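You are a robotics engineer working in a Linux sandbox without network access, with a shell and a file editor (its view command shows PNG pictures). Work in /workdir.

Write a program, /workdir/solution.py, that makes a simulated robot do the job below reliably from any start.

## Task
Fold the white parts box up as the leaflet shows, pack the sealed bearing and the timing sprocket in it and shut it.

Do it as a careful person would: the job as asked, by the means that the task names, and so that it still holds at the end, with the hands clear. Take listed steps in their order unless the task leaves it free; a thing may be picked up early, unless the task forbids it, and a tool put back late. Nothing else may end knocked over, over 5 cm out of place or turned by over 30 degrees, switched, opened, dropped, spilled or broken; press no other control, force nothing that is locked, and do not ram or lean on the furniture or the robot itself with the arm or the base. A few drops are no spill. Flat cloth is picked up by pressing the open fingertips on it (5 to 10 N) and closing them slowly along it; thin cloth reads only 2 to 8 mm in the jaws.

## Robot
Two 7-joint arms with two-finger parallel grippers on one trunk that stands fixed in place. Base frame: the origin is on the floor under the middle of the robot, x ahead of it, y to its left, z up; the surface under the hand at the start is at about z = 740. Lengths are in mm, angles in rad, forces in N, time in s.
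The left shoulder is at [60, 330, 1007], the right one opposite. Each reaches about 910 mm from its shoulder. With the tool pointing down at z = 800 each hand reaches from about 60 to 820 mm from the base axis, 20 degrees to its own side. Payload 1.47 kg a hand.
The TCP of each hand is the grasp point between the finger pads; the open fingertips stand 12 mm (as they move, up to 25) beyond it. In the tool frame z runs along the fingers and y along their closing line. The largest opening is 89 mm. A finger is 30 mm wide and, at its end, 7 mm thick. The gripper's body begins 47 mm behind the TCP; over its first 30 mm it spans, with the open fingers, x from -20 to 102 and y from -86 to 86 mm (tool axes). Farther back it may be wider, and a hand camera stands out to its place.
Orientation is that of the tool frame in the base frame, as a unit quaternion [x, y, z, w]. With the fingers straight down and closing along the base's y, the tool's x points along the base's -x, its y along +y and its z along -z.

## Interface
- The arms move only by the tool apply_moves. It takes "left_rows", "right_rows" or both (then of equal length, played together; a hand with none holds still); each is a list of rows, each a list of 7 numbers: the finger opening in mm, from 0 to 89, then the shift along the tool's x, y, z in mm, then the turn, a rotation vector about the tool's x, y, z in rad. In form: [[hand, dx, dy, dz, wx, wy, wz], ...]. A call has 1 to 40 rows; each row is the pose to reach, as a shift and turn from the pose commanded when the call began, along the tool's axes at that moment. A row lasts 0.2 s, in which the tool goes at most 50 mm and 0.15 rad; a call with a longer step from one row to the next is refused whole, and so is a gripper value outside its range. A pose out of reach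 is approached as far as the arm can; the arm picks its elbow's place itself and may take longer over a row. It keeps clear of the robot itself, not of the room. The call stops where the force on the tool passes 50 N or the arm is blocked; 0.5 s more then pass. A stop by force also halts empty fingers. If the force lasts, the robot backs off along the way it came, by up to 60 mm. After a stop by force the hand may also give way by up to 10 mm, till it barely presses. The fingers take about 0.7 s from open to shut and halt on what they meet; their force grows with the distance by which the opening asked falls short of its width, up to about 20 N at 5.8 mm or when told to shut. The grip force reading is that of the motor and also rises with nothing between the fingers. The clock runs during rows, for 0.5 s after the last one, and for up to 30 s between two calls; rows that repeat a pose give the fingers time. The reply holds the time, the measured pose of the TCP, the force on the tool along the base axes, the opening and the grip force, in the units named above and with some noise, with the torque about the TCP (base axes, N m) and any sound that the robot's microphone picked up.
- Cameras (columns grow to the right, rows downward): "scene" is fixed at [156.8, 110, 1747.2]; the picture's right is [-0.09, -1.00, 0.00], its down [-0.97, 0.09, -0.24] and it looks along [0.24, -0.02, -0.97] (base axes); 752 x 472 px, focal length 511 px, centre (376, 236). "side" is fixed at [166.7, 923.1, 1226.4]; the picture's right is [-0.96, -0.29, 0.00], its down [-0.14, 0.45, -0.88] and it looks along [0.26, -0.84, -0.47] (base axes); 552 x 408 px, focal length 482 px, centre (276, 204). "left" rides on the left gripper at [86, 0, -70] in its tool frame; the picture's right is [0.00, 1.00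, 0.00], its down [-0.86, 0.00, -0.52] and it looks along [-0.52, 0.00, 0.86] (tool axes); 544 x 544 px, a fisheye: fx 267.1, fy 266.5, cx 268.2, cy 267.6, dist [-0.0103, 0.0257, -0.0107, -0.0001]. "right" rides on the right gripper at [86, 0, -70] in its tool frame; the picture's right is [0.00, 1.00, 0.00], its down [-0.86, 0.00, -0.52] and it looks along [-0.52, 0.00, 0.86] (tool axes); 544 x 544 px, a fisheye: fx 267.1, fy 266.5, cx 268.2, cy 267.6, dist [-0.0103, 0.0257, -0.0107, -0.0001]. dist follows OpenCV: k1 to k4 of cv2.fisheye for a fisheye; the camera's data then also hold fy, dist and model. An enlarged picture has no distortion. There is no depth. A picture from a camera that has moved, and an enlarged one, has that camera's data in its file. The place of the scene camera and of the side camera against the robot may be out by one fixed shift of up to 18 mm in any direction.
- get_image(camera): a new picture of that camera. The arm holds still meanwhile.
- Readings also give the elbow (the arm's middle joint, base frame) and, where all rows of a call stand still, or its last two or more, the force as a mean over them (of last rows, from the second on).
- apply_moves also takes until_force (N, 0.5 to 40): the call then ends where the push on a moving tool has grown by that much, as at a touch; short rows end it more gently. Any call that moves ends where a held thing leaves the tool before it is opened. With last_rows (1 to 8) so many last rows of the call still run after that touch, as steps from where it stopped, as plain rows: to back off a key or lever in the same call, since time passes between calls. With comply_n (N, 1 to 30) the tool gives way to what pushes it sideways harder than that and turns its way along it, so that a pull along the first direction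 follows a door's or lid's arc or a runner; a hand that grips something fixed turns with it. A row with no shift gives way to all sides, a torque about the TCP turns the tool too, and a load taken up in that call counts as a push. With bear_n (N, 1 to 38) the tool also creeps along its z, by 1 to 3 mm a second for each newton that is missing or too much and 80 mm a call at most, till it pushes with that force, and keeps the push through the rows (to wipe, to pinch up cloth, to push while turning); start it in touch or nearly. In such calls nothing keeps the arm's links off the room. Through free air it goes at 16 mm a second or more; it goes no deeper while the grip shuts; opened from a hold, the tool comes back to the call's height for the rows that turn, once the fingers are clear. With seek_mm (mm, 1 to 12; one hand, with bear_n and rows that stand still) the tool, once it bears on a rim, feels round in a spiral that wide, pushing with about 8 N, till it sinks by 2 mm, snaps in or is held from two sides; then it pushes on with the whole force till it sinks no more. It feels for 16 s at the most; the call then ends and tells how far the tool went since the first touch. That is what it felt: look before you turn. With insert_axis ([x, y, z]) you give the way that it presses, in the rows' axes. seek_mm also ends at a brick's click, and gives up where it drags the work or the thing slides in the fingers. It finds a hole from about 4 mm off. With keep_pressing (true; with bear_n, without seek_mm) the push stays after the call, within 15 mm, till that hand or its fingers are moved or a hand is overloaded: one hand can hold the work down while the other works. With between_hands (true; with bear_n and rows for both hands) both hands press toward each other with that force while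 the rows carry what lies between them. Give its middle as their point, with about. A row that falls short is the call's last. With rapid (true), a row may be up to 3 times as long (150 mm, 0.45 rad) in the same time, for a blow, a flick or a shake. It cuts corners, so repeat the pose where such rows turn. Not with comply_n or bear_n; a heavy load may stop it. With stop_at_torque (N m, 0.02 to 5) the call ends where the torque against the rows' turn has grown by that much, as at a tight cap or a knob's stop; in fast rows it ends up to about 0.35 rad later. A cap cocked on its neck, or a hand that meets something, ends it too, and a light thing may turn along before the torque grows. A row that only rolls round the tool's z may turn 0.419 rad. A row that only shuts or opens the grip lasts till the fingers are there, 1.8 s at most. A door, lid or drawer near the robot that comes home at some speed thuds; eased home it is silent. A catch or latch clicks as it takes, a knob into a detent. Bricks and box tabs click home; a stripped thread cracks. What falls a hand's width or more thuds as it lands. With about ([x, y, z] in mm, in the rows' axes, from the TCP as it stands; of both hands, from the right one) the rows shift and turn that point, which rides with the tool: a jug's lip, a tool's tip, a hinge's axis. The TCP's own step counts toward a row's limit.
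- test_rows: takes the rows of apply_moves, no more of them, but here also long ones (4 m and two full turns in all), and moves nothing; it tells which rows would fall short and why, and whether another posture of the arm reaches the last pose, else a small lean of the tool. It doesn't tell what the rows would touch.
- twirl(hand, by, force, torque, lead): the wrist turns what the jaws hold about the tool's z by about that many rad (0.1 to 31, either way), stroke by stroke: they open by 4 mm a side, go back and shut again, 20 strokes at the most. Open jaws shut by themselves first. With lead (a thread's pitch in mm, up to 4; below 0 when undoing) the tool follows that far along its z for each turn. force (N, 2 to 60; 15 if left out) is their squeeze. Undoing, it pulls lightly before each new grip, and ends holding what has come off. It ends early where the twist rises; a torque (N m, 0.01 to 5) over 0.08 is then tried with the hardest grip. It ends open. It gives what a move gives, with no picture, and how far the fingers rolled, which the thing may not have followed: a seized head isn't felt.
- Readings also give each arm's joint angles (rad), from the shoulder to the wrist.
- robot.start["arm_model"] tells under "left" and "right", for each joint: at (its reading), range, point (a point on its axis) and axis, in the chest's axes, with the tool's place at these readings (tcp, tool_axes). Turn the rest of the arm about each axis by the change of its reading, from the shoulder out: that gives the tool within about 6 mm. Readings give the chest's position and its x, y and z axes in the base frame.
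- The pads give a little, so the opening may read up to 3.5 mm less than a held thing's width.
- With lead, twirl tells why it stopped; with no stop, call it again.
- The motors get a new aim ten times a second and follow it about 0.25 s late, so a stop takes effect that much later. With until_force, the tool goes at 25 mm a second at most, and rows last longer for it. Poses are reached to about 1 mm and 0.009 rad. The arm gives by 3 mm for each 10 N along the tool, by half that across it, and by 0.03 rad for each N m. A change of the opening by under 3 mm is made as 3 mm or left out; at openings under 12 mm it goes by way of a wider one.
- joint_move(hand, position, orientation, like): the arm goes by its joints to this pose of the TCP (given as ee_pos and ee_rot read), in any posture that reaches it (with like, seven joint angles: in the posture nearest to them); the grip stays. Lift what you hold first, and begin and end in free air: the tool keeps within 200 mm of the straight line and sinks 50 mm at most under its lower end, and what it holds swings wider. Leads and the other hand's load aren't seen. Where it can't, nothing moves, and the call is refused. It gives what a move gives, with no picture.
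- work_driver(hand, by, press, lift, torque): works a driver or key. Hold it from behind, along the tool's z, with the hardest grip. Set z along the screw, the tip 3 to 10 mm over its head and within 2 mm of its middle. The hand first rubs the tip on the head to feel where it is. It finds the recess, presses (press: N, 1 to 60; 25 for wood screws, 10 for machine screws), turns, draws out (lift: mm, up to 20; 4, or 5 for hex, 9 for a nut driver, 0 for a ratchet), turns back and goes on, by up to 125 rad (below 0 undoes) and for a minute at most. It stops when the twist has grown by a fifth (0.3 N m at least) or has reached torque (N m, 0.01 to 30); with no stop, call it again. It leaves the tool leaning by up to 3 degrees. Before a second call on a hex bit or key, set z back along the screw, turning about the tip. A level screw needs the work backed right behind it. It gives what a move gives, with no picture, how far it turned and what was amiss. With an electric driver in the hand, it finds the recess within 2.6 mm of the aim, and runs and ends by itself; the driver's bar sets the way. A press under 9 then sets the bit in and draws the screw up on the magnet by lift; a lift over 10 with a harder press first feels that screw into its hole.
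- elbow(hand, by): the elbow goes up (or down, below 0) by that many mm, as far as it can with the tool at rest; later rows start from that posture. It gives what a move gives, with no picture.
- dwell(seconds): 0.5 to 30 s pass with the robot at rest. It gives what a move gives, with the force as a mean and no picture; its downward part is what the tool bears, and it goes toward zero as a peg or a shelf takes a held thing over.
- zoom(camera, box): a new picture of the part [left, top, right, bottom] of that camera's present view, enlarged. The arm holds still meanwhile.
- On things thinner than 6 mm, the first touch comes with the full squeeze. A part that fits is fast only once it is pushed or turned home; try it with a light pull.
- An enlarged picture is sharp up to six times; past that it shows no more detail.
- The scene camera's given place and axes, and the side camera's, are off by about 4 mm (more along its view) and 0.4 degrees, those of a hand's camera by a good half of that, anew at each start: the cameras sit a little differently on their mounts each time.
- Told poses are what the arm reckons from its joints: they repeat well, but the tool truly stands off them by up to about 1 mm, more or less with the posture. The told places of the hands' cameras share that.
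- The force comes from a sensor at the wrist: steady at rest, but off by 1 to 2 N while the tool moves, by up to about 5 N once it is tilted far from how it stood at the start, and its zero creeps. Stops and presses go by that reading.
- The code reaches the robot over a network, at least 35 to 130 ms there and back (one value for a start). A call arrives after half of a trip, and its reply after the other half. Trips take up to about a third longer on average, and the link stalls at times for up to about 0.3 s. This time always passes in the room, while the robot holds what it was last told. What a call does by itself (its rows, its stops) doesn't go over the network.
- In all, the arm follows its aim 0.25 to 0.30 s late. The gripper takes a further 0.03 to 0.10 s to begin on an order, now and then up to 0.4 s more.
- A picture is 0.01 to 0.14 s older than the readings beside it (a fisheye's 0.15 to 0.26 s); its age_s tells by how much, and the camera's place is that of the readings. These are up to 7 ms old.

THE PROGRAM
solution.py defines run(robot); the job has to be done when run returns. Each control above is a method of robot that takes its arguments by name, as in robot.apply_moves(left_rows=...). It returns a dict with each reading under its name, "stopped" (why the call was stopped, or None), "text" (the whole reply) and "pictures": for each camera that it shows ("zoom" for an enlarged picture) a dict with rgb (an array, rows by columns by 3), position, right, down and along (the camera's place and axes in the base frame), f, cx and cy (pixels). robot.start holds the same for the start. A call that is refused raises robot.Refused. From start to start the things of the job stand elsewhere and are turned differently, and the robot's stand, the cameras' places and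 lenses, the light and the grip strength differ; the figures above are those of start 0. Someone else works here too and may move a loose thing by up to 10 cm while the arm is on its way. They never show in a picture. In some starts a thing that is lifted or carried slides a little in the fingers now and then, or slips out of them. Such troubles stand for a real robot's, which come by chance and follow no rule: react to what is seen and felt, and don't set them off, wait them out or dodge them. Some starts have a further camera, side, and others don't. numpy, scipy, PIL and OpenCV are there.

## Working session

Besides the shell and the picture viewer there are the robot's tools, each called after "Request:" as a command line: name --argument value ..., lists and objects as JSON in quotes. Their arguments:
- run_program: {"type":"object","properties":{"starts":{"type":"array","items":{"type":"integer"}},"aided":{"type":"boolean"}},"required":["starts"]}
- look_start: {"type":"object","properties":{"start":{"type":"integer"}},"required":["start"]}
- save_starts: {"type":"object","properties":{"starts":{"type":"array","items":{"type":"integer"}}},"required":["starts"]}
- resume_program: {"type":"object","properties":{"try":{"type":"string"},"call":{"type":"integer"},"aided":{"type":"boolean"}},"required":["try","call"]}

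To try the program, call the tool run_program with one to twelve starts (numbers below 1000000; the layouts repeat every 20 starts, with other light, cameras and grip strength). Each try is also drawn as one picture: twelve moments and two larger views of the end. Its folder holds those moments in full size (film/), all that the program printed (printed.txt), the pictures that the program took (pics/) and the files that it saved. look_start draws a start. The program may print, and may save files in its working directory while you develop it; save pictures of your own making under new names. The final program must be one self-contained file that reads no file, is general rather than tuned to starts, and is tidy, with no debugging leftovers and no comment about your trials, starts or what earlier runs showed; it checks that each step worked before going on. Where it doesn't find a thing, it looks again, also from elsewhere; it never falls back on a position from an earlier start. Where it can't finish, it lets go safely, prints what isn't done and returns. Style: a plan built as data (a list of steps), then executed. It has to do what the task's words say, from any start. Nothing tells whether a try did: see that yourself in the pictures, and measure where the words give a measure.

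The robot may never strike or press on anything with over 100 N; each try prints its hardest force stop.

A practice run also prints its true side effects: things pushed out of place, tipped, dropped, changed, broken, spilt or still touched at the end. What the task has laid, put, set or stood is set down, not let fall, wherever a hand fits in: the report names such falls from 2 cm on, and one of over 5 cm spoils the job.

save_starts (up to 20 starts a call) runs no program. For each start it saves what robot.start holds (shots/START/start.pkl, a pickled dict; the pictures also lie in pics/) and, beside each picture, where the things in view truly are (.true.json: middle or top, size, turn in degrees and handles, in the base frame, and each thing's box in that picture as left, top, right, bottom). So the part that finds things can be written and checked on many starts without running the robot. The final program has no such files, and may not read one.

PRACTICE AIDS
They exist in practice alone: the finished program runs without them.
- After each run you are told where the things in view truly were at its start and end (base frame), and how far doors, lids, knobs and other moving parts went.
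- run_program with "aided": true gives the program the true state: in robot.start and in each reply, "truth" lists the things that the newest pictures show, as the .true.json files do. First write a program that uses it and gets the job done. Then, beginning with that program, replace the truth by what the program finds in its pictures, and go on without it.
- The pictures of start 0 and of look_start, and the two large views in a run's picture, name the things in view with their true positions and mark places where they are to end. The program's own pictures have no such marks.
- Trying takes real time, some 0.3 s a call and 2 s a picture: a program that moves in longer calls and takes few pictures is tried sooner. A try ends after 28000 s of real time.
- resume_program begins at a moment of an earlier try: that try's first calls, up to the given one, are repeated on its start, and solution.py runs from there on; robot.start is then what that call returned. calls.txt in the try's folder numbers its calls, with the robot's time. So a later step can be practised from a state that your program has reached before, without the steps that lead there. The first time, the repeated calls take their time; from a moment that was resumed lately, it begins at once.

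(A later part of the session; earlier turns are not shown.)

```bash
cd /workdir/dev; ls -la; wc -l *.py; cat mk; cat core.py
```

```text
total 116
drwxr-xr-x 3 agent agent  4096 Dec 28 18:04 .
drwxr-xr-x 8 agent agent  4096 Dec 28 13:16 ..
-rw-r--r-- 1 agent agent 10566 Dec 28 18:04 core.py
-rw-r--r-- 1 agent agent  6374 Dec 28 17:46 dbg.py
-rw-r--r-- 1 agent agent 11995 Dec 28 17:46 eyes.py
-rw-r--r-- 1 agent agent 23380 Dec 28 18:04 job.py
-rw-r--r-- 1 agent agent  5823 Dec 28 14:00 lib.py
-rwxr-xr-x 1 agent agent   686 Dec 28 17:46 mk
-rw-r--r-- 1 agent agent  2301 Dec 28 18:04 mock.py
-rw-r--r-- 1 agent agent  5701 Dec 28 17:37 model.py
-rw-r--r-- 1 agent agent  1058 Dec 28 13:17 mont.py
drwxr-xr-x 2 agent agent  4096 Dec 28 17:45 old
-rw-r--r-- 1 agent agent  6574 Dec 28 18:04 ops.py
-rw-r--r-- 1 agent agent   538 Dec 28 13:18 rect.py
-rw-r--r-- 1 agent agent  1111 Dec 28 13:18 tr.py
-rw-r--r-- 1 agent agent   872 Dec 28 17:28 vlib.py
  243 core.py
  108 dbg.py
  238 eyes.py
  524 job.py
  101 lib.py
   32 mock.py
  122 model.py
   19 mont.py
  132 ops.py
   11 rect.py
   19 tr.py
   19 vlib.py
 1568 total
#!/usr/bin/env python3
# mk [-r RUNDIR 'step words'] [NAME=value ...]
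import sys,glob,os,pickle,base64
os.chdir('/workdir/dev'); a=sys.argv[1:]; pre='USE_TRUTH=False\nPEEKS=False\n'
if a and a[0]=='-r':
    st=pickle.load(open(f'/workdir/runs/{a[1]}/state.pkl','rb'))
    k=[x for x in st if a[2] in x][0]; pre+='RESUME=%r\n'%base64.b64encode(pickle.dumps((k,st[k]))).decode(); print(a[1],k,'call',st[k][0]); a=a[3:]
extra=[x for x in a if x.endswith('.py')]
pre+=''.join(x+'\n' for x in a if x not in extra)
open('../solution.py','w').write(''.join(open(f).read() for f in ('core.py','model.py','eyes.py','ops.py','job.py'))+'\n'+pre+''.join(open(f).read() for f in ['dbg.py']+extra))
"""Fold the white parts box, pack the sealed bearing and the timing sprocket, and shut it."""

from contextlib import suppress
from dataclasses import dataclass, field
from typing import Callable

import cv2
import numpy as np
from scipy.spatial.transform import Rotation

HANDS = ("left", "right")
UP = np.array([0.0, 0.0, 1.0])
DOWN = np.diag([-1.0, 1.0, -1.0])
TABLE_Z = 740.0
TIP = np.array([0.0, 0.0, 24.0])    # end of the shut fingers, in the tool frame
FINGER = 15.0                       # half the width of a finger
JOINT_STIFFNESS = np.array([550.0, 500.0, 550.0, 1000.0, 600.0, 500.0, 300.0])  # N m / rad


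class Failed(Exception):
    """A step did not do what it should."""


class Slipped(Failed):
    """What the jaws held has left them."""


def vec(*values):
    return np.array(values, float)


def rot_z(degrees):
    return Rotation.from_euler("z", degrees, degrees=True).as_matrix()


# A pose is seven numbers: the end of the shut fingers (x, y, z), the hand's yaw (unwrapped,
# degrees), how far the wrist leans toward +x and +y (degrees), and the opening of the jaws.

def orientation(pose):
    lean = Rotation.from_rotvec([-pose[5], pose[4], 0.0], degrees=True).as_matrix()
    return lean @ rot_z(pose[3]) @ DOWN


def tcp_of(pose):
    return pose[:3] - orientation(pose) @ TIP


def shifted(pose, by):
    return np.r_[pose[:3] + by, pose[3:]]


def changed(pose, z=None, gap=None):
    pose = pose.copy()
    if z is not None:
        pose[2] = z
    if gap is not None:
        pose[6] = gap
    return pose


def finger_rise(gap):
    """How much shorter the fingers are at this opening than when shut."""
    return 54.3 - np.sqrt(55.0 ** 2 - (gap / 2 - 9.0) ** 2)


class Arm:
    """Kinematics of one arm, from the robot's own description of it."""

    def __init__(self, start, hand):
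        model = start["arm_model"][hand]
        axes, origin = np.array(start["chest axes"]).T, np.array(start["chest position"])
        self.zero = np.array(model["at"])
        self.points = np.array(model["point"]) @ axes.T + origin
        self.axes = np.array(model["axis"]) @ axes.T
        self.tcp = axes @ model["tcp"] + origin
        self.tool = Rotation.from_matrix(axes @ np.array(model["tool_axes"]).T).as_matrix()

    def forward(self, joints):
        """Fingertip, orientation and the fingertip's Jacobian at these joint angles."""
        turn, shift, points, axes = np.eye(3), np.zeros(3), [], []
        steps = Rotation.from_rotvec(self.axes * (joints - self.zero)[:, None]).as_matrix()
        for step, point, axis in zip(steps, self.points, self.axes):
            points.append(turn @ point + shift)
            axes.append(turn @ axis)
            shift = shift + turn @ (point - step @ point)
            turn = turn @ step
        tip = turn @ (self.tcp + self.tool @ TIP) + shift
        return tip, turn @ self.tool, np.vstack([np.cross(axes, tip - points).T, np.transpose(axes)])

    def upright_posture(self, pose):
        """Joint angles for the pose with the elbow straight above the arm's line."""
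        joints = vec(0.2, 0.0, 0.0, 2.0, 0.0, 1.2, np.radians(abs(pose[3])) - 2.9)
        free, scale = [0, 1, 3, 4, 5, 6], vec(1, 1, 1, 300, 300, 300)
        for _ in range(40):
            tip, turn, jacobian = self.forward(joints)
            error = np.r_[pose[:3] - tip, Rotation.from_matrix(orientation(pose) @ turn.T).as_rotvec()]
            step = np.linalg.lstsq(jacobian[:, free] * scale[:, None], error * scale, rcond=None)[0]
            joints[free] += np.clip(step, -0.3, 0.3)
        return joints


class Rig:
    """Both arms: moves through poses and keeps track of what they were told."""

    def __init__(self, robot):
        self.robot, self.reading, self.clicks = robot, robot.start, 0
        self.arms = {hand: Arm(robot.start, hand) for hand in HANDS}
        self.zero = {hand: np.zeros(3) for hand in HANDS}
        self.aim = {hand: vec(0, 0, 0, 0, 0, 0, min(89.0, robot.start[hand + "_width"])) for hand in HANDS}
        for hand in HANDS:
            self.aim[hand] = self.pose(hand)

    def note(self, reply):
        if "left_ee_pos" in reply:
            self.reading = reply
        self.clicks += sum(line.count("click") for line in reply["text"].splitlines() if line.startswith("heard"))
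        return reply

    def picture(self, hand):
        return self.note(self.robot.get_image(camera=hand))["pictures"][hand]

    def wait(self, seconds):
        if seconds:
            self.note(self.robot.dwell(seconds=seconds))

    def pose(self, hand):
        """The measured pose, with the opening that was asked for."""
        turn = Rotation.from_quat(self.reading[hand + "_ee_rot"]).as_matrix()
        back = -turn[:, 2]
        lean = back[:2] * np.degrees(np.arctan2(np.hypot(*back[:2]), back[2])) / max(np.hypot(*back[:2]), 1e-9)
        flat = orientation(vec(0, 0, 0, 0, *lean)).T @ turn
        yaw, told = -np.degrees(np.arctan2(flat[1, 0], flat[0, 0])), self.aim[hand]
        yaw += 360 * np.round((told[3] - yaw) / 360)
        return np.r_[self.reading[hand + "_ee_pos"] + turn @ TIP, yaw, lean, told[6]]

    def width(self, hand):
        return self.reading[hand + "_width"]

    def force(self, hand):
        return np.array(self.reading[hand + "_contact_force"]) - self.zero[hand]

    def tare(self, hand):
        self.zero[hand] = np.array(self.reading[hand + "_contact_force"])

    def give(self, hand, force):
        """How far the fingertips yield to this force."""
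        jacobian = self.arms[hand].forward(np.array(self.reading[hand + "_joint angles"]))[2][:3]
        return jacobian @ (jacobian.T @ force / JOINT_STIFFNESS) / 1000

    def steps(self, hand, way, speed):
        """The way cut into poses that lie one row apart."""
        poses = [self.aim[hand]]
        for goal in way:
            last = poses[-1]
            only_rolls = not np.any(np.r_[(goal - last)[:3], goal[4:6], last[4:6]])
            turn = abs(goal[3] - last[3]) / (2.5 if only_rolls else 1) + np.hypot(*(goal - last)[4:6])
            far = max(np.linalg.norm(goal[:3] - last[:3]), np.linalg.norm(tcp_of(goal) - tcp_of(last)))
            count = max(1, int(np.ceil(max(far / (0.2 * speed), turn / 7.5) - 1e-6)))
            poses += list(np.linspace(last, goal, count + 1)[1:])
        return poses[1:]

    def rows(self, hand, poses):
        origin, axes = tcp_of(self.aim[hand]), orientation(self.aim[hand]).T
        return [[float(pose[6]), *(axes @ (tcp_of(pose) - origin)).tolist(),
                 *Rotation.from_matrix(axes @ orientation(pose)).as_rotvec().tolist()] for pose in poses]

    def move(self, ways, speed=200.0, rest=0):
        """Move each hand through its list of poses, then stand for `rest` rows."""
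        steps = {hand: self.steps(hand, way, speed) for hand, way in ways.items()}
        count = max(map(len, steps.values())) + rest
        for poses in steps.values():
            poses += [poses[-1]] * (count - len(poses))
        first = 0
        while first < count:
            size = 40
            for hand, poses in steps.items():
                turned = [abs(pose[3] - self.aim[hand][3]) > 150 for pose in poses[first:first + 40]]
                size = min(size, turned.index(True) if any(turned) else 40)
            parts = {hand: poses[first:first + size] for hand, poses in steps.items()}
            reply = self.note(self.robot.apply_moves(**{hand + "_rows": self.rows(hand, part)
                                                        for hand, part in parts.items()}))
            for hand, part in parts.items():
                self.aim[hand] = part[-1]
            self.check(reply, parts)
            first += size

    def check(self, reply, hands):
        """Give up the move if it was stopped or fell short."""
        short = [hand for hand in hands if np.linalg.norm(self.pose(hand)[:3] - self.aim[hand][:3])
                 > 5 + 1.5 * np.linalg.norm(self.force(hand))
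                 or abs(self.pose(hand)[3] - self.aim[hand][3]) > 6]
        if reply["stopped"] or short:
            for hand in HANDS if reply["stopped"] else short:
                self.aim[hand] = self.pose(hand)
            why = reply["stopped"] or "out of reach"
            raise (Slipped if "left the tool" in why else Failed)(f"a move was cut short ({why})")

    def go(self, hand, *way, **options):
        self.move({hand: list(way)}, **options)

    def grip(self, hand, gap, rest=5):
        self.go(hand, changed(self.aim[hand], gap=gap), rest=rest)

    def rise(self, hands, height):
        """Take the load off without dragging anything, then go straight up to this height over the bench."""
        self.move({hand: [shifted(self.pose(hand), UP * 4)] for hand in hands}, speed=40.0)
        self.move({hand: [changed(self.aim[hand], z=max(self.aim[hand][2], TABLE_Z + height))] for hand in hands})

    def straighten(self, hand, pose):
        """Go to a pose high in free air with the elbow upright."""
        self.note(self.robot.joint_move(
            hand=hand, position=tcp_of(pose).tolist(), like=self.arms[hand].upright_posture(pose).tolist(),
            orientation=Rotation.from_matrix(orientation(pose)).as_quat().tolist()))
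        self.aim[hand] = changed(pose, gap=self.aim[hand][6])

    def bear(self, wants, speed=20.0, tries=3, within=1.5):
        """Lean on things: each hand goes to its pose and on until it feels its force."""
        aims = {hand: shifted(pose, -self.give(hand, force)) for hand, (pose, force) in wants.items()}
        for _ in range(tries):
            self.move({hand: [aim] for hand, aim in aims.items()}, speed=speed, rest=2)
            misses = {hand: force - self.force(hand) for hand, (_, force) in wants.items()}
            worst = max(np.abs(miss).max() for miss in misses.values())
            if worst < within:
                break
            aims = {hand: shifted(aims[hand], -self.give(hand, miss)) for hand, miss in misses.items()}
        return worst


class Frame:
    """The blank's own axes: origin on the table under the middle of its floor, y toward the lid."""

    def __init__(self, x, y, yaw):
        self.origin, self.yaw, self.axes = vec(x, y, TABLE_Z), yaw, rot_z(yaw)

    def point(self, local):
        return self.origin + np.asarray(local, float) @ self.axes.T

    def local(self, point):
        return (np.asarray(point)[..., :3] - self.origin) @ self.axes

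    def pose(self, local, yaw, lean=(0, 0), gap=0.0):
        return np.r_[self.point(local), yaw + self.yaw, self.axes[:2, :2] @ lean, gap]
```

```bash
cd /workdir/dev; cat model.py; cat eyes.py
```

```text
# ---------------------------------------------------------------- the blank

CARD = 3.0


def paired(name, parent, hinge, out, outline):
    """The panel on the robot's side of the box and its mirror image on the far side."""
    return {f"{where} {name}": (parent.format(where), vec(*hinge) * (side, 1), vec(*out) * (side, 1),
                                np.array(outline) * (side, 1)) for where, side in SIDES.items()}


def centred(parent, hinge, out, half):
    """A panel on the box's middle line, from the half of its outline with x > 0."""
    return parent, vec(0, hinge), vec(0, out), np.array(half + [(-x, y) for x, y in half[::-1]])


SIDES = {"near": -1, "far": 1}
EAR = [(90.5, 88.3), (136.5, 88.3), (136.5, 128.3), (126.5, 148.3), (90.5, 148.3)]
WING = [(82, 150), (97, 157), (111, 171), (125.5, 200), (125.5, 294), (82, 311.5)]

# Panel: its parent, a point of its hinge, the way from the hinge into it, its flat outline.
PANELS = {
    "floor": centred(None, 0, 1, [(86.5, -91.5), (86.5, 91.5)]),
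    **paired("side", "floor", (86.5, 0), (1, 0), [(86.5, -88.3), (138, -88.3), (138, 88.3), (86.5, 88.3)]),
    **paired("front ear", "{} side", (0, -88.3), (0, -1), [(x, -y) for x, y in EAR]),
    **paired("back ear", "{} side", (0, 88.3), (0, 1), EAR),
    "front wall": centred("floor", -91.5, -1, [(88.5, -91.5), (88.5, -142.6)]),
    "wall top": centred("front wall", -142.6, -1, [(84.5, -142.6), (84.5, -149.5)]),
    "inner wall": centred("wall top", -149.5, -1, [(84, -149.5), (81.5, -200)]),
    "back wall": centred("floor", 91.5, 1, [(87.5, 91.5), (87.5, 142.6)]),
    "lid": centred("back wall", 142.6, 1, [(83, 142.6), (83, 316)]),
    **paired("wing", "lid", (82, 0), (1, 0), WING),
    "flap": centred("lid", 316, 1, [(78, 316), (66, 360)]),
}

NAMES = list(PANELS)


def is_fold(name, a, b):
    """Whether this edge of the panel is a crease rather than a cut."""
    lines = [(hinge, out) for other, (parent, hinge, out, _) in PANELS.items() if parent and name in (parent, other)]
    return any(abs((a - hinge) @ out) < 1.5 and abs((b - hinge) @ out) < 1.5 for hinge, out in lines)


class Slab:
    """One flat panel as a solid: its bounding planes, and points along its edges."""

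    def __init__(self, name):
        outline = PANELS[name][3]
        normals, offsets, white, points, tangents = [UP, -UP], [CARD, 0.0], [True, True], [], []
        for a, b in zip(outline, np.roll(outline, -1, axis=0)):
            length = np.linalg.norm(b - a)
            tangent = np.r_[b - a, 0] / length
            normal = np.cross(tangent, UP)
            normal *= np.sign(normal[:2] @ (a - outline.mean(0)))
            normals.append(normal)
            offsets.append(normal[:2] @ a)
            white.append(is_fold(name, a, b))
            for far in np.arange(length % 6 / 2 + 3, length, 6):
                points += [np.r_[a, height] + far * tangent for height in (0, CARD)]
                tangents += [tangent] * 2
        self.normals, self.offsets, self.white = np.array(normals), np.array(offsets), np.array(white)
        self.points, self.tangents = np.array(points), np.array(tangents)


SLABS = [Slab(name) for name in NAMES]
OWNER = np.concatenate([[index] * len(slab.points) for index, slab in enumerate(SLABS)])


class Box(Frame):
    """Where the blank lies and how far each of its panels is folded, in degrees."""

    def __init__(self, x, y, yaw, folds=None):
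        super().__init__(x, y, yaw)
        self.folds = {name: 0.0 for name in NAMES[1:]} | (folds or {})

    def numbers(self):
        return vec(*self.origin[:2], self.yaw, *self.folds.values())

    @staticmethod
    def of(numbers):
        return Box(*numbers[:3], dict(zip(NAMES[1:], numbers[3:])))

    def folded(self, folds):
        return Box(*self.origin[:2], self.yaw, self.folds | folds)

    def placings(self):
        """Each panel's turn and shift from the flat drawing to the base frame."""
        placed = {NAMES[0]: (self.axes, self.origin)}
        for name, angle in self.folds.items():
            parent, hinge, out, _ = PANELS[name]
            turn, shift = placed[parent]
            fold = cv2.Rodrigues(np.radians(angle) * vec(out[1], -out[0], 0))[0]
            pivot = vec(*hinge, CARD / 2)
            placed[name] = turn @ fold, shift + turn @ (pivot - fold @ pivot)
        return list(placed.values())

    def edges(self):
        """Points along all edges, and the edges' directions there."""
        placed = list(zip(SLABS, self.placings()))
        return (np.vstack([slab.points @ turn.T + shift for slab, (turn, shift) in placed]),
                np.vstack([slab.tangents @ turn.T for slab, (turn, _) in placed]))

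    def distance(self, points):
        """About how far these points lie outside the flat blank, seen from above."""
        flat = self.local(points)[..., :2]
        return np.min([(flat @ slab.normals[2:, :2].T - slab.offsets[2:]).max(-1) for slab in SLABS], 0)

    def cast(self, eye, targets):
        """Where the rays from the eye first meet the card (1 at the target), and if it is white there."""
        depth, white = np.full(len(targets), np.inf), np.zeros(len(targets), bool)
        for slab, (turn, shift) in zip(SLABS, self.placings()):
            normals = slab.normals @ turn.T
            slope = (targets - eye) @ normals.T + 1e-12
            cross = (slab.offsets - normals @ (eye - shift)) / slope
            entries = np.where(slope < 0, cross, -np.inf)
            entry = entries.max(1)
            hit = (entry < np.where(slope > 0, cross, np.inf).min(1)) & (entry < depth)
            depth[hit], white[hit] = entry[hit], slab.white[entries[hit].argmax(1)]
        return depth, white


# ---------------------------------------------------------------- pictures

PARTS = {"bearing": 18.0, "sprocket": 10.0}    # the height at which each part's marks are looked for
WOOD_BLUE = 0.64    # blue over red of the bench, with the card taken as white
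GRIPPER_ROW = 283   # the shut fingers show in a wedge below this row of a hand's picture


class Camera:
    """What is learned about a hand's camera: its mount's shift and turn, and how white looks in it."""

    def __init__(self):
        self.mount, self.tint = np.zeros(6), None


class View:
    """A picture from a hand's fisheye camera."""

    def __init__(self, picture, camera):
        self.picture, self.camera, self.mount = picture, camera, camera.mount
        self.axes = np.array([picture[name] for name in ("right", "down", "along")])
        rgb = cv2.GaussianBlur(np.asarray(picture["rgb"], np.float32), (0, 0), 0.6)
        pixels = rgb[:GRIPPER_ROW].reshape(-1, 3)
        white = pixels[pixels[:, 2] >= np.percentile(pixels[:, 2], 96)].mean(0)
        if camera.tint is None:
            camera.tint = white / white[0]
        self.colours = rgb / (camera.tint * white[0])
        self.whiteness = (self.colours[..., 2] - WOOD_BLUE * self.colours[..., 0]) / (1 - WOOD_BLUE)

    def eye(self):
        return self.picture["position"] + self.mount[:3] @ self.axes

    def project(self, points):
        picture = self.picture
        ray = (points - self.eye()) @ (cv2.Rodrigues(np.radians(self.mount[3:]))[0] @ self.axes).T
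        off = np.maximum(np.hypot(ray[..., 0], ray[..., 1]), 1e-9)
        angle = np.arctan2(off, ray[..., 2])
        bent = angle * np.polyval([*picture["dist"][::-1], 1], angle ** 2)
        return ray[..., :2] * (bent / off)[..., None] * (picture["f"], picture["fy"]) + (picture["cx"], picture["cy"])

    def shows(self, pixels):
        u, v = pixels[..., 0], pixels[..., 1]
        middle = np.hypot(u - self.picture["cx"], v - self.picture["cy"])
        lowest = GRIPPER_ROW + np.clip(1.3 * (abs(u - self.picture["cx"]) - 25), 0, 110)
        return (u > 3) & (u < self.colours.shape[1] - 4) & (v > 3) & (v < lowest) & (middle < 295)

    @staticmethod
    def read(image, pixels):
        return cv2.remap(image, pixels.astype(np.float32), None, cv2.INTER_LINEAR, borderMode=cv2.BORDER_REPLICATE)

    def outline(self, box):
        """The edge points at which white card should end here: their numbers, pixels and outward normals."""
        points, tangents = box.edges()
        pixels, eye = self.project(points), self.eye()
        index = np.flatnonzero(self.shows(pixels))
        points, pixels = points[index], pixels[index]
        aside = np.cross(points - eye, tangents[index])
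        aside /= np.linalg.norm(aside, axis=1)[:, None]
        depth, white = (np.reshape(each, (3, -1)) for each in
                        box.cast(eye, np.vstack([points, points - 1.2 * aside, points + 1.2 * aside])))
        keep = (depth[0] > 0.997) & (white[1] != white[2])
        along = self.project(points + tangents[index]) - pixels
        normals = along[:, ::-1] * (1, -1) / np.linalg.norm(along, axis=1)[:, None]
        normals *= (np.sign(np.sum(normals * (self.project(points + aside) - pixels), 1)) * (2 * white[1] - 1))[:, None]
        return index[keep], pixels[keep], normals[keep]

    def drops(self, pixels, normals, offsets):
        """How much the whiteness falls across each edge point, at these offsets along its normal."""
        if not len(pixels):
            return np.zeros((0, len(offsets)))
        places = pixels[:, None] + normals[:, None] * offsets[:, None]
        ahead, beside = 1.1 * normals[:, None], normals[:, None, ::-1] * (1, -1)
        inside, outside = (np.mean([self.read(self.whiteness, places + side * ahead + step * beside)
                                    for step in (-1.3, 0, 1.3)], 0) for side in (-1, 1))
        return (inside - outside) / (np.maximum(np.maximum(inside, outside), 0) + 0.25)

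    def match(self, box, span):
        """Pair the outline with the nearest strong edges of the picture, `span` pixels off at most."""
        index, pixels, normals = self.outline(box)
        offsets = np.arange(-span, span + 0.1, 0.25)
        drops = self.drops(pixels, normals, offsets)
        best = (drops * (1 - 0.4 * (offsets / span) ** 2)).argmax(1)
        keep = drops[np.arange(len(best)), best] > 0.18
        return index[keep], (pixels + normals * offsets[best][:, None])[keep], normals[keep]


def refine(views, box, spans=(6, 4, 2.5, 2), calibrate=False):
    """Fit the box's place and folds to the edges, or else its place and the cameras' mounts."""
    mounts = list({view.camera: view.mount for view in views}.values()) if calibrate else []
    free = 3 if calibrate else len(NAMES) + 2
    guess = np.r_[box.numbers()[:free], np.zeros(6 * len(mounts))]
    slack = np.r_[[100.0] * 3, [8.0] * (free - 3), np.tile([2.0] * 3 + [0.3] * 3, len(mounts))]
    numbers = np.concatenate([box.numbers()[:free], *mounts])

    def placed(numbers):
        for mount, values in zip(mounts, numbers[free:].reshape(-1, 6)):
            mount[:] = values
        return Box.of(np.r_[numbers[:free], box.numbers()[free:]])

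    def misses(numbers):
        points = placed(numbers).edges()[0]
        return np.concatenate([np.sum((view.project(points[index]) - pixels) * normals, 1)
                               for view, (index, pixels, normals) in zip(views, matches)])

    for span in spans:
        matches = [view.match(placed(numbers), span) for view in views]
        miss = misses(numbers)
        jacobian = np.column_stack([misses(numbers + step) - miss for step in np.eye(len(numbers)) / 100]) * 100
        step = np.zeros(len(numbers))
        for width in (span, span / 2, span / 4, span / 4):
            weighted = jacobian.T / (1 + ((miss + jacobian @ step) / width) ** 2)
            step = np.linalg.solve(weighted @ jacobian + np.diag(slack ** -2),
                                   (guess - numbers) / slack ** 2 - weighted @ miss)
        numbers = numbers + step
    return placed(numbers)


def evidence(views, box):
    """For every edge point that should show: the panel it belongs to and how clearly it does show."""
    owners, drops = [], []
    for view in views:
        index, pixels, normals = view.outline(box)
        owners.append(OWNER[index])
        drops.append(view.drops(pixels, normals, vec(-0.8, 0, 0.8)).max(1))
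    return np.concatenate(owners), np.concatenate(drops)


def agreement(views, box):
    """The share of the box's outline that the pictures bear out."""
    drops = evidence(views, box)[1]
    return np.sum(drops > 0.18) / max(len(drops), 100)


def bench_grid(middle, half, step, z):
    x, y = (np.arange(-size, size + 1, step) + centre for centre, size in zip(middle, half))
    return np.stack(np.meshgrid(x, y, [z], indexing="ij"), -1)[:, :, 0]


def from_above(view, grid):
    """The picture's colours on a level grid, and where it shows that grid."""
    pixels = view.project(grid)
    return view.read(view.colours, pixels), view.shows(pixels)


def is_card(colours):
    return (colours[..., 2] > 0.82 * colours[..., 0]) & (colours[..., 2] > 0.45)


def search(views, box, reach, turn):
    """Find the box within `reach` mm and `turn` degrees by the shape of its white area."""
    step, half = 4, 400
    middle = box.origin[:2]
    near, wide = (bench_grid(middle, (size, size), step, TABLE_Z + CARD) for size in (half, half + reach))
    turns, scores = np.arange(-turn, turn + 1, 3), 0
    for view in views:
        colours, shown = from_above(view, wide)
        seen = (np.where(is_card(colours), 1, -1) * shown).astype(np.float32)
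        shape = np.isfinite(box.cast(view.eye(), near.reshape(-1, 3))[0]).reshape(near.shape[:2]).astype(np.float32)
        shape = 2 * shape - cv2.dilate(shape, np.ones((11, 11)))
        pivot = (half / step, half / step)
        scores += np.array([cv2.matchTemplate(seen, cv2.warpAffine(
            shape, cv2.getRotationMatrix2D(pivot, float(angle), 1), shape.shape), cv2.TM_CCORR) for angle in turns])
    best, row, column = np.unravel_index(scores.argmax(), scores.shape)
    return Box(*(middle - reach + step * vec(row, column)), box.yaw + turns[best], box.folds)


def track(views, box, expected):
    return box.folded(expected)


def ring(inner, outer, step):
    """A kernel that takes the mean between two radii."""
    reach = np.arange(-40, 40 + step / 2, step)
    radius = np.hypot(*np.meshgrid(reach, reach))
    kernel = ((radius >= inner) & (radius <= outer)).astype(np.float32)
    return kernel / kernel.sum()


def likeness(view, name, grid, step):
    """How much each point of the grid looks like the middle of the part, and how well it is seen."""
    colours, shown = from_above(view, grid)
    red, green, blue = np.moveaxis(colours, -1, 0)

    def mean(image, inner, outer):
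        return cv2.filter2D(image.astype(np.float32), -1, ring(inner, outer, step))
    seal = (red - 1.84 * green + 0.84 * blue) * 5    # the bearing's red seal; nil for wood and for grey
    score = (mean(seal, 13, 20) - np.maximum(mean(seal, 0, 8), mean(seal, 26, 32))) / (mean(red, 31, 39) + 0.05)
    if name == "sprocket":
        dark = np.clip((blue / (red + 0.01) - 0.7) / 0.2, 0, 1) * np.clip((0.6 - red) / 0.15, 0, 1)
        score = mean(dark, 0, 23) - 1.5 * mean(dark, 31, 39) - np.clip(score, 0, 1)
    return score, (mean(shown, 0, 30) > 0.97) / np.linalg.norm(grid - view.eye(), axis=-1) ** 4


def find_part(views, name, middle, half, bench=None):
    """The part's middle, if it lies within `half` of `middle` (and on the bench), or else None."""
    step = 2
    grid = bench_grid(middle, np.add(half, 40), step, TABLE_Z + PARTS[name] + 1)
    scores, weights = np.moveaxis([likeness(view, name, grid, step) for view in views], 1, 0)
    score = np.sum(scores * weights, 0) / (np.sum(weights, 0) + 1e-30) * np.all(abs(grid[..., :2] - middle) <= half, -1)
    if bench:
        score *= bench.read(bench.inside, grid) > 5
    best = np.unravel_index(score.argmax(), score.shape)
    SCORES[name] = score[best], (score * (np.linalg.norm(grid - grid[best], axis=-1) > 45)).max()
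    if score[best] < 0.5:
        return None
    return grid[(score > 0.85 * score[best]) & (np.linalg.norm(grid - grid[best], axis=-1) < 15)].mean(0)[:2]


class Bench:
    """A map of the bench: how far each point lies inside its rim, and from what stands on it."""

    STEP = 4

    def __init__(self, views, box):
        self.grid = bench_grid((500, 0), (440, 720), self.STEP, TABLE_Z)
        wood, seen = np.zeros((2, *self.grid.shape[:2]), bool)
        for view in views:
            colours, shown = from_above(view, self.grid)
            red, green, blue = np.moveaxis(cv2.blur(colours, (2, 2)), -1, 0)
            wood |= shown & (abs(blue / (red + 0.01) - WOOD_BLUE) < 0.09) & (red > 0.22)
            seen |= shown
        wood = cv2.morphologyEx(wood.astype(np.uint8), cv2.MORPH_OPEN, np.ones((5, 5)))
        _, labels, stats, _ = cv2.connectedComponentsWithStats(wood)
        wood = (stats[:, cv2.CC_STAT_AREA] > 1500)[labels] & (wood > 0)
        top = cv2.fillConvexPoly(np.zeros(wood.shape, np.uint8), cv2.convexHull(cv2.findNonZero(np.uint8(wood))), 1)
        other = top & np.uint8(seen & ~wood & (box.distance(self.grid) > 14))
        _, labels, stats, _ = cv2.connectedComponentsWithStats(cv2.morphologyEx(other, cv2.MORPH_OPEN, np.ones((9, 9))))
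        taken = np.uint8((stats[:, cv2.CC_STAT_AREA] > 700)[labels] & (labels > 0))
        self.inside = self.distance(top) - self.distance(1 - top)
        self.room = self.distance(1 - taken)

    def distance(self, mask):
        return cv2.distanceTransform(mask, cv2.DIST_L2, 5) * self.STEP

    def read(self, layer, points):
        cells = np.rint((points[..., :2] - self.grid[0, 0, :2]) / self.STEP).astype(int)
        return layer[tuple(np.moveaxis(np.clip(cells, 0, np.array(layer.shape) - 1), -1, 0))]
```

```bash
cd /workdir/dev; cat ops.py; cat dbg.py
```

```text
# ---------------------------------------------------------------- touching the card

def lowest_corner(pose):
    """How far the lowest corner of the shut fingers lies under the middle of their end."""
    return np.abs(orientation(pose)[2, :2]) @ [FINGER, 4.6]


def hover(pose, height=10.0):
    return shifted(pose, UP * (height + lowest_corner(pose)))


def press_down(rig, spots, force=26.0):
    """From just above its spot, each hand presses straight down on the card."""
    rig.move({hand: [hover(spot, -2.5)] for hand, spot in spots.items()}, speed=25.0, rest=2)
    wants = {hand: (changed(hover(spot, 0), z=rig.pose(hand)[2]), UP * force) for hand, spot in spots.items()}
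    if rig.bear(wants, speed=30.0, within=0.12 * force + 1) > 0.4 * force + 1:
        raise Failed("the card is not where the hand presses")


class Crease:
    """A hinge line on the bench, and a shut hand that works on its panel with its narrow side."""

    def __init__(self, rig, box, hand, yaw, at, out, length):
        self.rig, self.box, self.hand, self.yaw = rig, box, hand, yaw
        self.at, self.out, self.length, self.floor = vec(*at, 0), vec(*out, 0), length, 0.5

    def pose(self, away, z, force=(0, 0)):
        """The finger's leading edge so far from the hinge and so high, when it bears `force`."""
        pose = self.box.pose(self.at + self.out * (away + FINGER) + UP * z, self.yaw)
        return shifted(pose, -self.rig.give(self.hand, self.push(*force)))

    def ready(self):
        return self.pose(self.length + 6, 8)

    def push(self, outward, upward):
        return self.box.axes @ self.out * outward + UP * upward

    def where(self):
        offset = self.box.local(self.rig.pose(self.hand)) - self.at
        return offset @ self.out - FINGER, offset[2]

    def felt(self):
        force = self.rig.force(self.hand) @ self.box.axes
        return force @ self.out, force[2]

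    def bite(self, edge, force):
        """With the fingertips on the bench, push against the card's edge, and tell where it is."""
        self.rig.go(self.hand, self.pose(edge + 2, self.floor - 0.3), speed=20.0)
        self.rig.bear({self.hand: (self.pose(edge, self.floor), self.push(force, 2.0))}, speed=8.0, within=1.2)
        return self.where()[0]

    def prise(self, force, upto=46, sag=0.0):
        """Lift the panel's edge off the bench by friction, far enough for the crease to set."""
        rig, hand, length = self.rig, self.hand, self.length

        def arc(degrees):
            angle, reach = np.radians(degrees), length - sag * min(1, degrees / 20) ** 2
            return shifted(start, self.push(reach * np.cos(angle) - length, reach * np.sin(angle) + min(2, degrees / 2)))
        for more, beyond_rim in ((1.0, 0.0), (1.15, -2.5), (1.3, -1.0)):
            rig.go(hand, self.pose(length + 6, -3), speed=25.0, rest=2)
            LOG('floor', self.where()[1], self.felt()[1])
            self.floor = self.where()[1] if self.where()[1] > -1 else beyond_rim
            rig.go(hand, self.pose(length + 6, self.floor - 0.3), speed=25.0)
            if self.floor > 2.6:
                raise Failed("the finger stands on the card instead of beside it")
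            edge = self.bite(length, 0.75 * force * more)
            LOG('bite', np.array(self.where()), np.array(self.felt()))
            rig.go(hand, shifted(rig.aim[hand], UP * 5), speed=3.0)
            rig.go(hand, self.pose(edge + 2, self.floor + 3.5), speed=10.0)
            edge = self.bite(edge, force * more)
            LOG('bite', np.array(self.where()), np.array(self.felt()))
            start = rig.aim[hand]
            angles = np.r_[np.degrees(np.arange(1, 11) / length), np.linspace(630 / length, upto, 20)]
            rig.go(hand, *map(arc, angles), speed=30.0, rest=2)
            LOG('prise', edge - length, self.floor, np.array(self.where()), np.array(self.felt()))
            if self.felt()[0] > 2.0:
                self.at += self.out * (edge + 1 - length)
                return
            rig.go(hand, self.pose(length + 6, self.where()[1]), self.ready(), speed=50.0)
        raise Failed("the card's edge slid off the finger")

    def fold_over(self, degrees, hold, aside=(0, 0, 0), force=4.5):
        """Get behind the raised panel, push it over, keep it there for a while and ease it back."""
        rig, hand, length = self.rig, self.hand, self.length

        def arc(degrees):
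            cos, sin = np.cos(np.radians(degrees)), np.sin(np.radians(degrees))
            bear = force * sin, -force * cos * (degrees > 90)
            if degrees <= 90:
                return self.pose(length * cos + 1.5 * sin, max(self.floor + 3, 1.5 + length * sin - 13), bear)
            return self.pose((length - 13) * cos + 1.5 * sin, 1.5 + (length - 13) * sin - 1.5 * cos, bear)
        rig.go(hand, self.pose(length + 3, self.where()[1]), self.pose(length + 3, self.floor + 3), speed=50.0)
        self.at += aside
        rig.go(hand, *map(arc, np.linspace(20, degrees, 24)), speed=50.0, rest=2)
        LOG('over', degrees, np.array(self.where()), np.array(self.felt()))
        rig.wait(hold)
        rig.go(hand, *map(arc, np.linspace(degrees, 0.45 * degrees - 10, 9)), speed=80.0)


def forward(degrees):
    """The direction of a front panel that is folded this far in all, in the box's axes."""
    return vec(0, -np.cos(np.radians(degrees)), np.sin(np.radians(degrees)))


def backward(degrees):
    """The same for a back panel."""
    return forward(180 - degrees)


def on_inner_wall(wall, roll, reach):
    """A point of the inner wall's outer face; `roll` is the sum of the two folds at the wall's top."""
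    return (vec(0, -91.5, 1.5) + 51.1 * forward(wall) + 6.9 * forward(wall + 0.58 * roll)
            + reach * forward(wall + roll) - 1.5 * forward(wall + roll + 90))


def on_back(reach, *folds):
    """A point of the outer face of the back wall, the lid or the flap, given the folds up to it."""
    angles = np.cumsum(folds)
    hinge = sum((length * backward(angle) for length, angle in zip((51.1, 173.4), angles[:-1])), vec(0, 91.5, 1.5))
    return hinge + reach * backward(angles[-1]) + 1.5 * backward(angles[-1] - 90)


def from_behind(box, point, lean=50):
    """The left hand, leaning back, with the leading edge of its fingertips at this point."""
    return box.pose(point + 4.6 * backward(-lean), 180, (0, lean))


def from_front(box, point, lean=45):
    """The right hand, leaning to the front, with the leading edge of its fingertips at this point."""
    return box.pose(point - 4.6 * backward(lean), -180, (0, -lean))


import pickle
np.set_printoptions(precision=1, suppress=True, linewidth=220)
SCORES={}; TRUTH={}; FRESH=set(); REC=[]; STATE={}; CUR={'step':'','job':None}
TN={'near side':'left side','far side':'right side','near front ear':'left front ear','far front ear':'right front ear','near back ear':'left back ear','far back ear':'right back ear','front wall':'front wall','wall top':'wall top','inner wall':'inner wall','back wall':'back wall','lid':'lid','near wing':'left lid wing','far wing':'right lid wing','flap':'lid flap'}
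SHORT=dict(zip(TN,'S- S+ Ef- Ef+ Eb- Eb+ F T I B L W- W+ P'.split()))
PN={'bearing':'sealed bearing','sprocket':'timing sprocket'}
OUT=[]
def say(*a,loud=False):
    t=' '.join(f'{x:.1f}' if isinstance(x,float) else str(x) for x in a)
    with open('log.txt','a') as f: f.write(t+'\n')
    if loud: print(t[:200])
def LOG(tag,*a):
    if tag=='STEP':
        CUR['step']=a[0]; say(f"== {a[0]} t={CUR['job'].rig.reading['clock']:.0f} call={CUR['calls']}"); snapshot()
    elif tag=='TROUBLE': say('TROUBLE',CUR['step'],':',*a,loud=True)
    else: say('  ',tag,*a)
def snapshot():
    j=CUR['job']
    STATE[CUR['step']]=(CUR['calls'],pickle.dumps(dict(aim=j.rig.aim,zero=j.rig.zero,clicks=j.rig.clicks,cams={h:(c.mount,c.tint) for h,c in j.cameras.items()},box=j.box and j.box.numbers(),spot=j.spot and j.spot.numbers(),parts=j.parts)))
    pickle.dump(STATE,open('state.pkl','wb'))
_note=Rig.note; _check=Rig.check; _jinit=Job.__init__; _views=Job.views; _track=track; _confirm=Job.confirm; _survey=survey; _cal=calibrate
CUR['calls']=0
def note(s,r):
    CUR['calls']+=1
    for l in r.get('text','').split('\n'):
        if l and not l.startswith(('clock','left_','right_','chest','left joints','right joints','taken')) and 'as was asked' not in l and 'f, cx and cy' not in l: say('  MSG',l[:200])
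    tr=r.get('truth')
    if tr and r.get('pictures'):
        if isinstance(tr,dict): tr=tr['things']
        for t in tr:
            n=t['name'].replace('white parts box','').strip() or 'box'
            TRUTH[n]=t; FRESH.add(n)
    return _note(s,r)
def check(s,r,hands):
    try: _check(s,r,hands)
    except Failed:
        b=CUR['job'].box
        for h in hands: say('  FAIL',h,b.local(s.pose(h)) if b else '',s.pose(h),s.force(h),np.array(s.reading[h+'_joint angles']))
        raise
def jinit(s,robot):
    _jinit(s,robot); CUR['job']=s
    if 'RESUME' in globals():
        import base64
        step,(calls,d)=pickle.loads(base64.b64decode(RESUME)); d=pickle.loads(d); CUR['calls']=calls
        s.rig.aim,s.rig.zero,s.rig.clicks,s.parts=d['aim'],d['zero'],d['clicks'],d['parts']
        for h,(m,t) in d['cams'].items(): s.cameras[h].mount[:]=m; s.cameras[h].tint=t
        s.box=Box.of(d['box']); s.spot=Box.of(d['spot'])
        k=[p.what for p in PLAN].index(step); del PLAN[:k]
    if 'UNTIL' in globals(): del PLAN[[p.what for p in PLAN].index(UNTIL)+1:]
def true_box(old):
    T=TRUTH
    if 'box' not in FRESH: return None
    yaw=T['box']['yaw']
    n=[(k,p) for k,p in {'front wall':(0,-91.5),'back wall':(0,91.5),'left side':(-86.5,0),'right side':(86.5,0)}.items() if k in FRESH]
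    ax=[np.degrees(np.arctan2(T[k]['axis'][1],T[k]['axis'][0])) for k,_ in n]
    ax=[(a-yaw+45)%90-45+yaw for a in ax]; yaw=np.mean(ax+[yaw])
    o=np.mean([np.array(T[k]['pivot'][:2])-rot_z(yaw)[:2,:2]@p for k,p in n]+[T['box']['centre'][:2]],0)
    return Box(*o,yaw,{k:T[v]['now'] if v in FRESH else old.folds[k] for k,v in TN.items()})
def angles(b,fresh=True):
    return ' '.join(f"{SHORT[k]}{'=' if TN[k] in FRESH or not fresh else '?'}{b.folds[k]:.0f}" for k in TN if abs(b.folds[k])>.6)
def views(s,hands=HANDS):
    FRESH.clear(); v=_views(s,hands); t=s.box and true_box(s.box)
    REC.append(dict(step=CUR['step'],t=s.rig.reading['clock'],hands=list(hands),pics=[dict(x.picture,rgb=cv2.imencode('.png',np.asarray(x.picture['rgb']))[1]) for x in v],mounts=[x.mount.copy() for x in v],tints=[x.camera.tint for x in v],
        box=s.box and s.box.numbers(),true=t and t.numbers(),fresh=[k for k in TN if TN[k] in FRESH],parts={k:TRUTH[n]['centre'] for k,n in PN.items() if n in FRESH},kind=''))
    with open('looks.pkl','ab') as f:
        if len(REC)>1: pickle.dump(REC[-2],f)
    return v
def track(views,box,expected):
    REC[-1].update(kind='look',expected=expected)
    b=_track(views,box,expected); t=true_box(box.folded(expected))
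    if t:
        say('   true',t.numbers()[:3],angles(t),*[f"{k[0]}{t.local(TRUTH[n]['centre'])}" for k,n in PN.items() if n in FRESH],'tilt',TRUTH['box']['tilt'])
        if USE_TRUTH: return t
    if b:
        say('   seen',b.numbers()[:3],angles(b,False),f'agree {agreement(views,b):.2f}')
        if t:
            e=(b.numbers()-t.numbers()); bad={SHORT[k]:round(x) for k,x in zip(NAMES[1:],e[3:]) if abs(x)>4 and TN[k] in FRESH}
            if bad or abs(e[:3]).max()>2: say('   VISION ERR',e[:3],bad)
    else: say('   LOST')
    with open('last.pkl','wb') as f: pickle.dump(REC[-1],f)
    return b
def confirm(s,hands):
    v=s.views(hands); REC[-1]['kind']='confirm'; a=agreement(v,s.box); t=true_box(s.box)
    moved=t and np.linalg.norm(t.origin-s.box.origin)
    say('   confirm',f'{a:.2f}','moved',moved)
    if (moved or 0)>8 if USE_TRUTH else a<0.3: raise Failed('the box has been moved')
def after(f):
    def g(job):
        f(job); t=true_box(job.box); say('   got',job.box.numbers()[:3],'true',t and t.numbers()[:3],'spot',job.spot.origin[0],job.parts,*[c.mount for c in job.cameras.values()])
        if USE_TRUTH and t: job.box=t
    return g
for p in PLAN:
    if p.act in (survey,calibrate): p.act=after(p.act)
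def PEEK(job,tag):
    rig,b=job.rig,job.box; t=None
    if PEEKS and (PEEKS is True or any(k in CUR['step'] for k in PEEKS)):
        FRESH.clear(); rig.note(rig.robot.get_image(camera='side' if 'side' in rig.robot.start.get('pictures',{}) else 'scene')); t=true_box(b)
    say('  ',tag,'|',*[f"{h[0].upper()} {b.local(rig.pose(h))} F{rig.force(h)@b.axes} w{rig.width(h):.0f}" for h in HANDS],'|',*((angles(t),b.local(t.origin)[:2],TRUTH['box']['tilt']) if t else ()))
Rig.note=note; Rig.check=check; Job.__init__=jinit; Job.views=views; Job.confirm=confirm
_run=run
def run(robot):
    try: _run(robot)
    finally:
        with open('looks.pkl','ab') as f:
            if REC: pickle.dump(REC[-1],f)
        say('END t=',CUR['job'].rig.reading['clock'])
```

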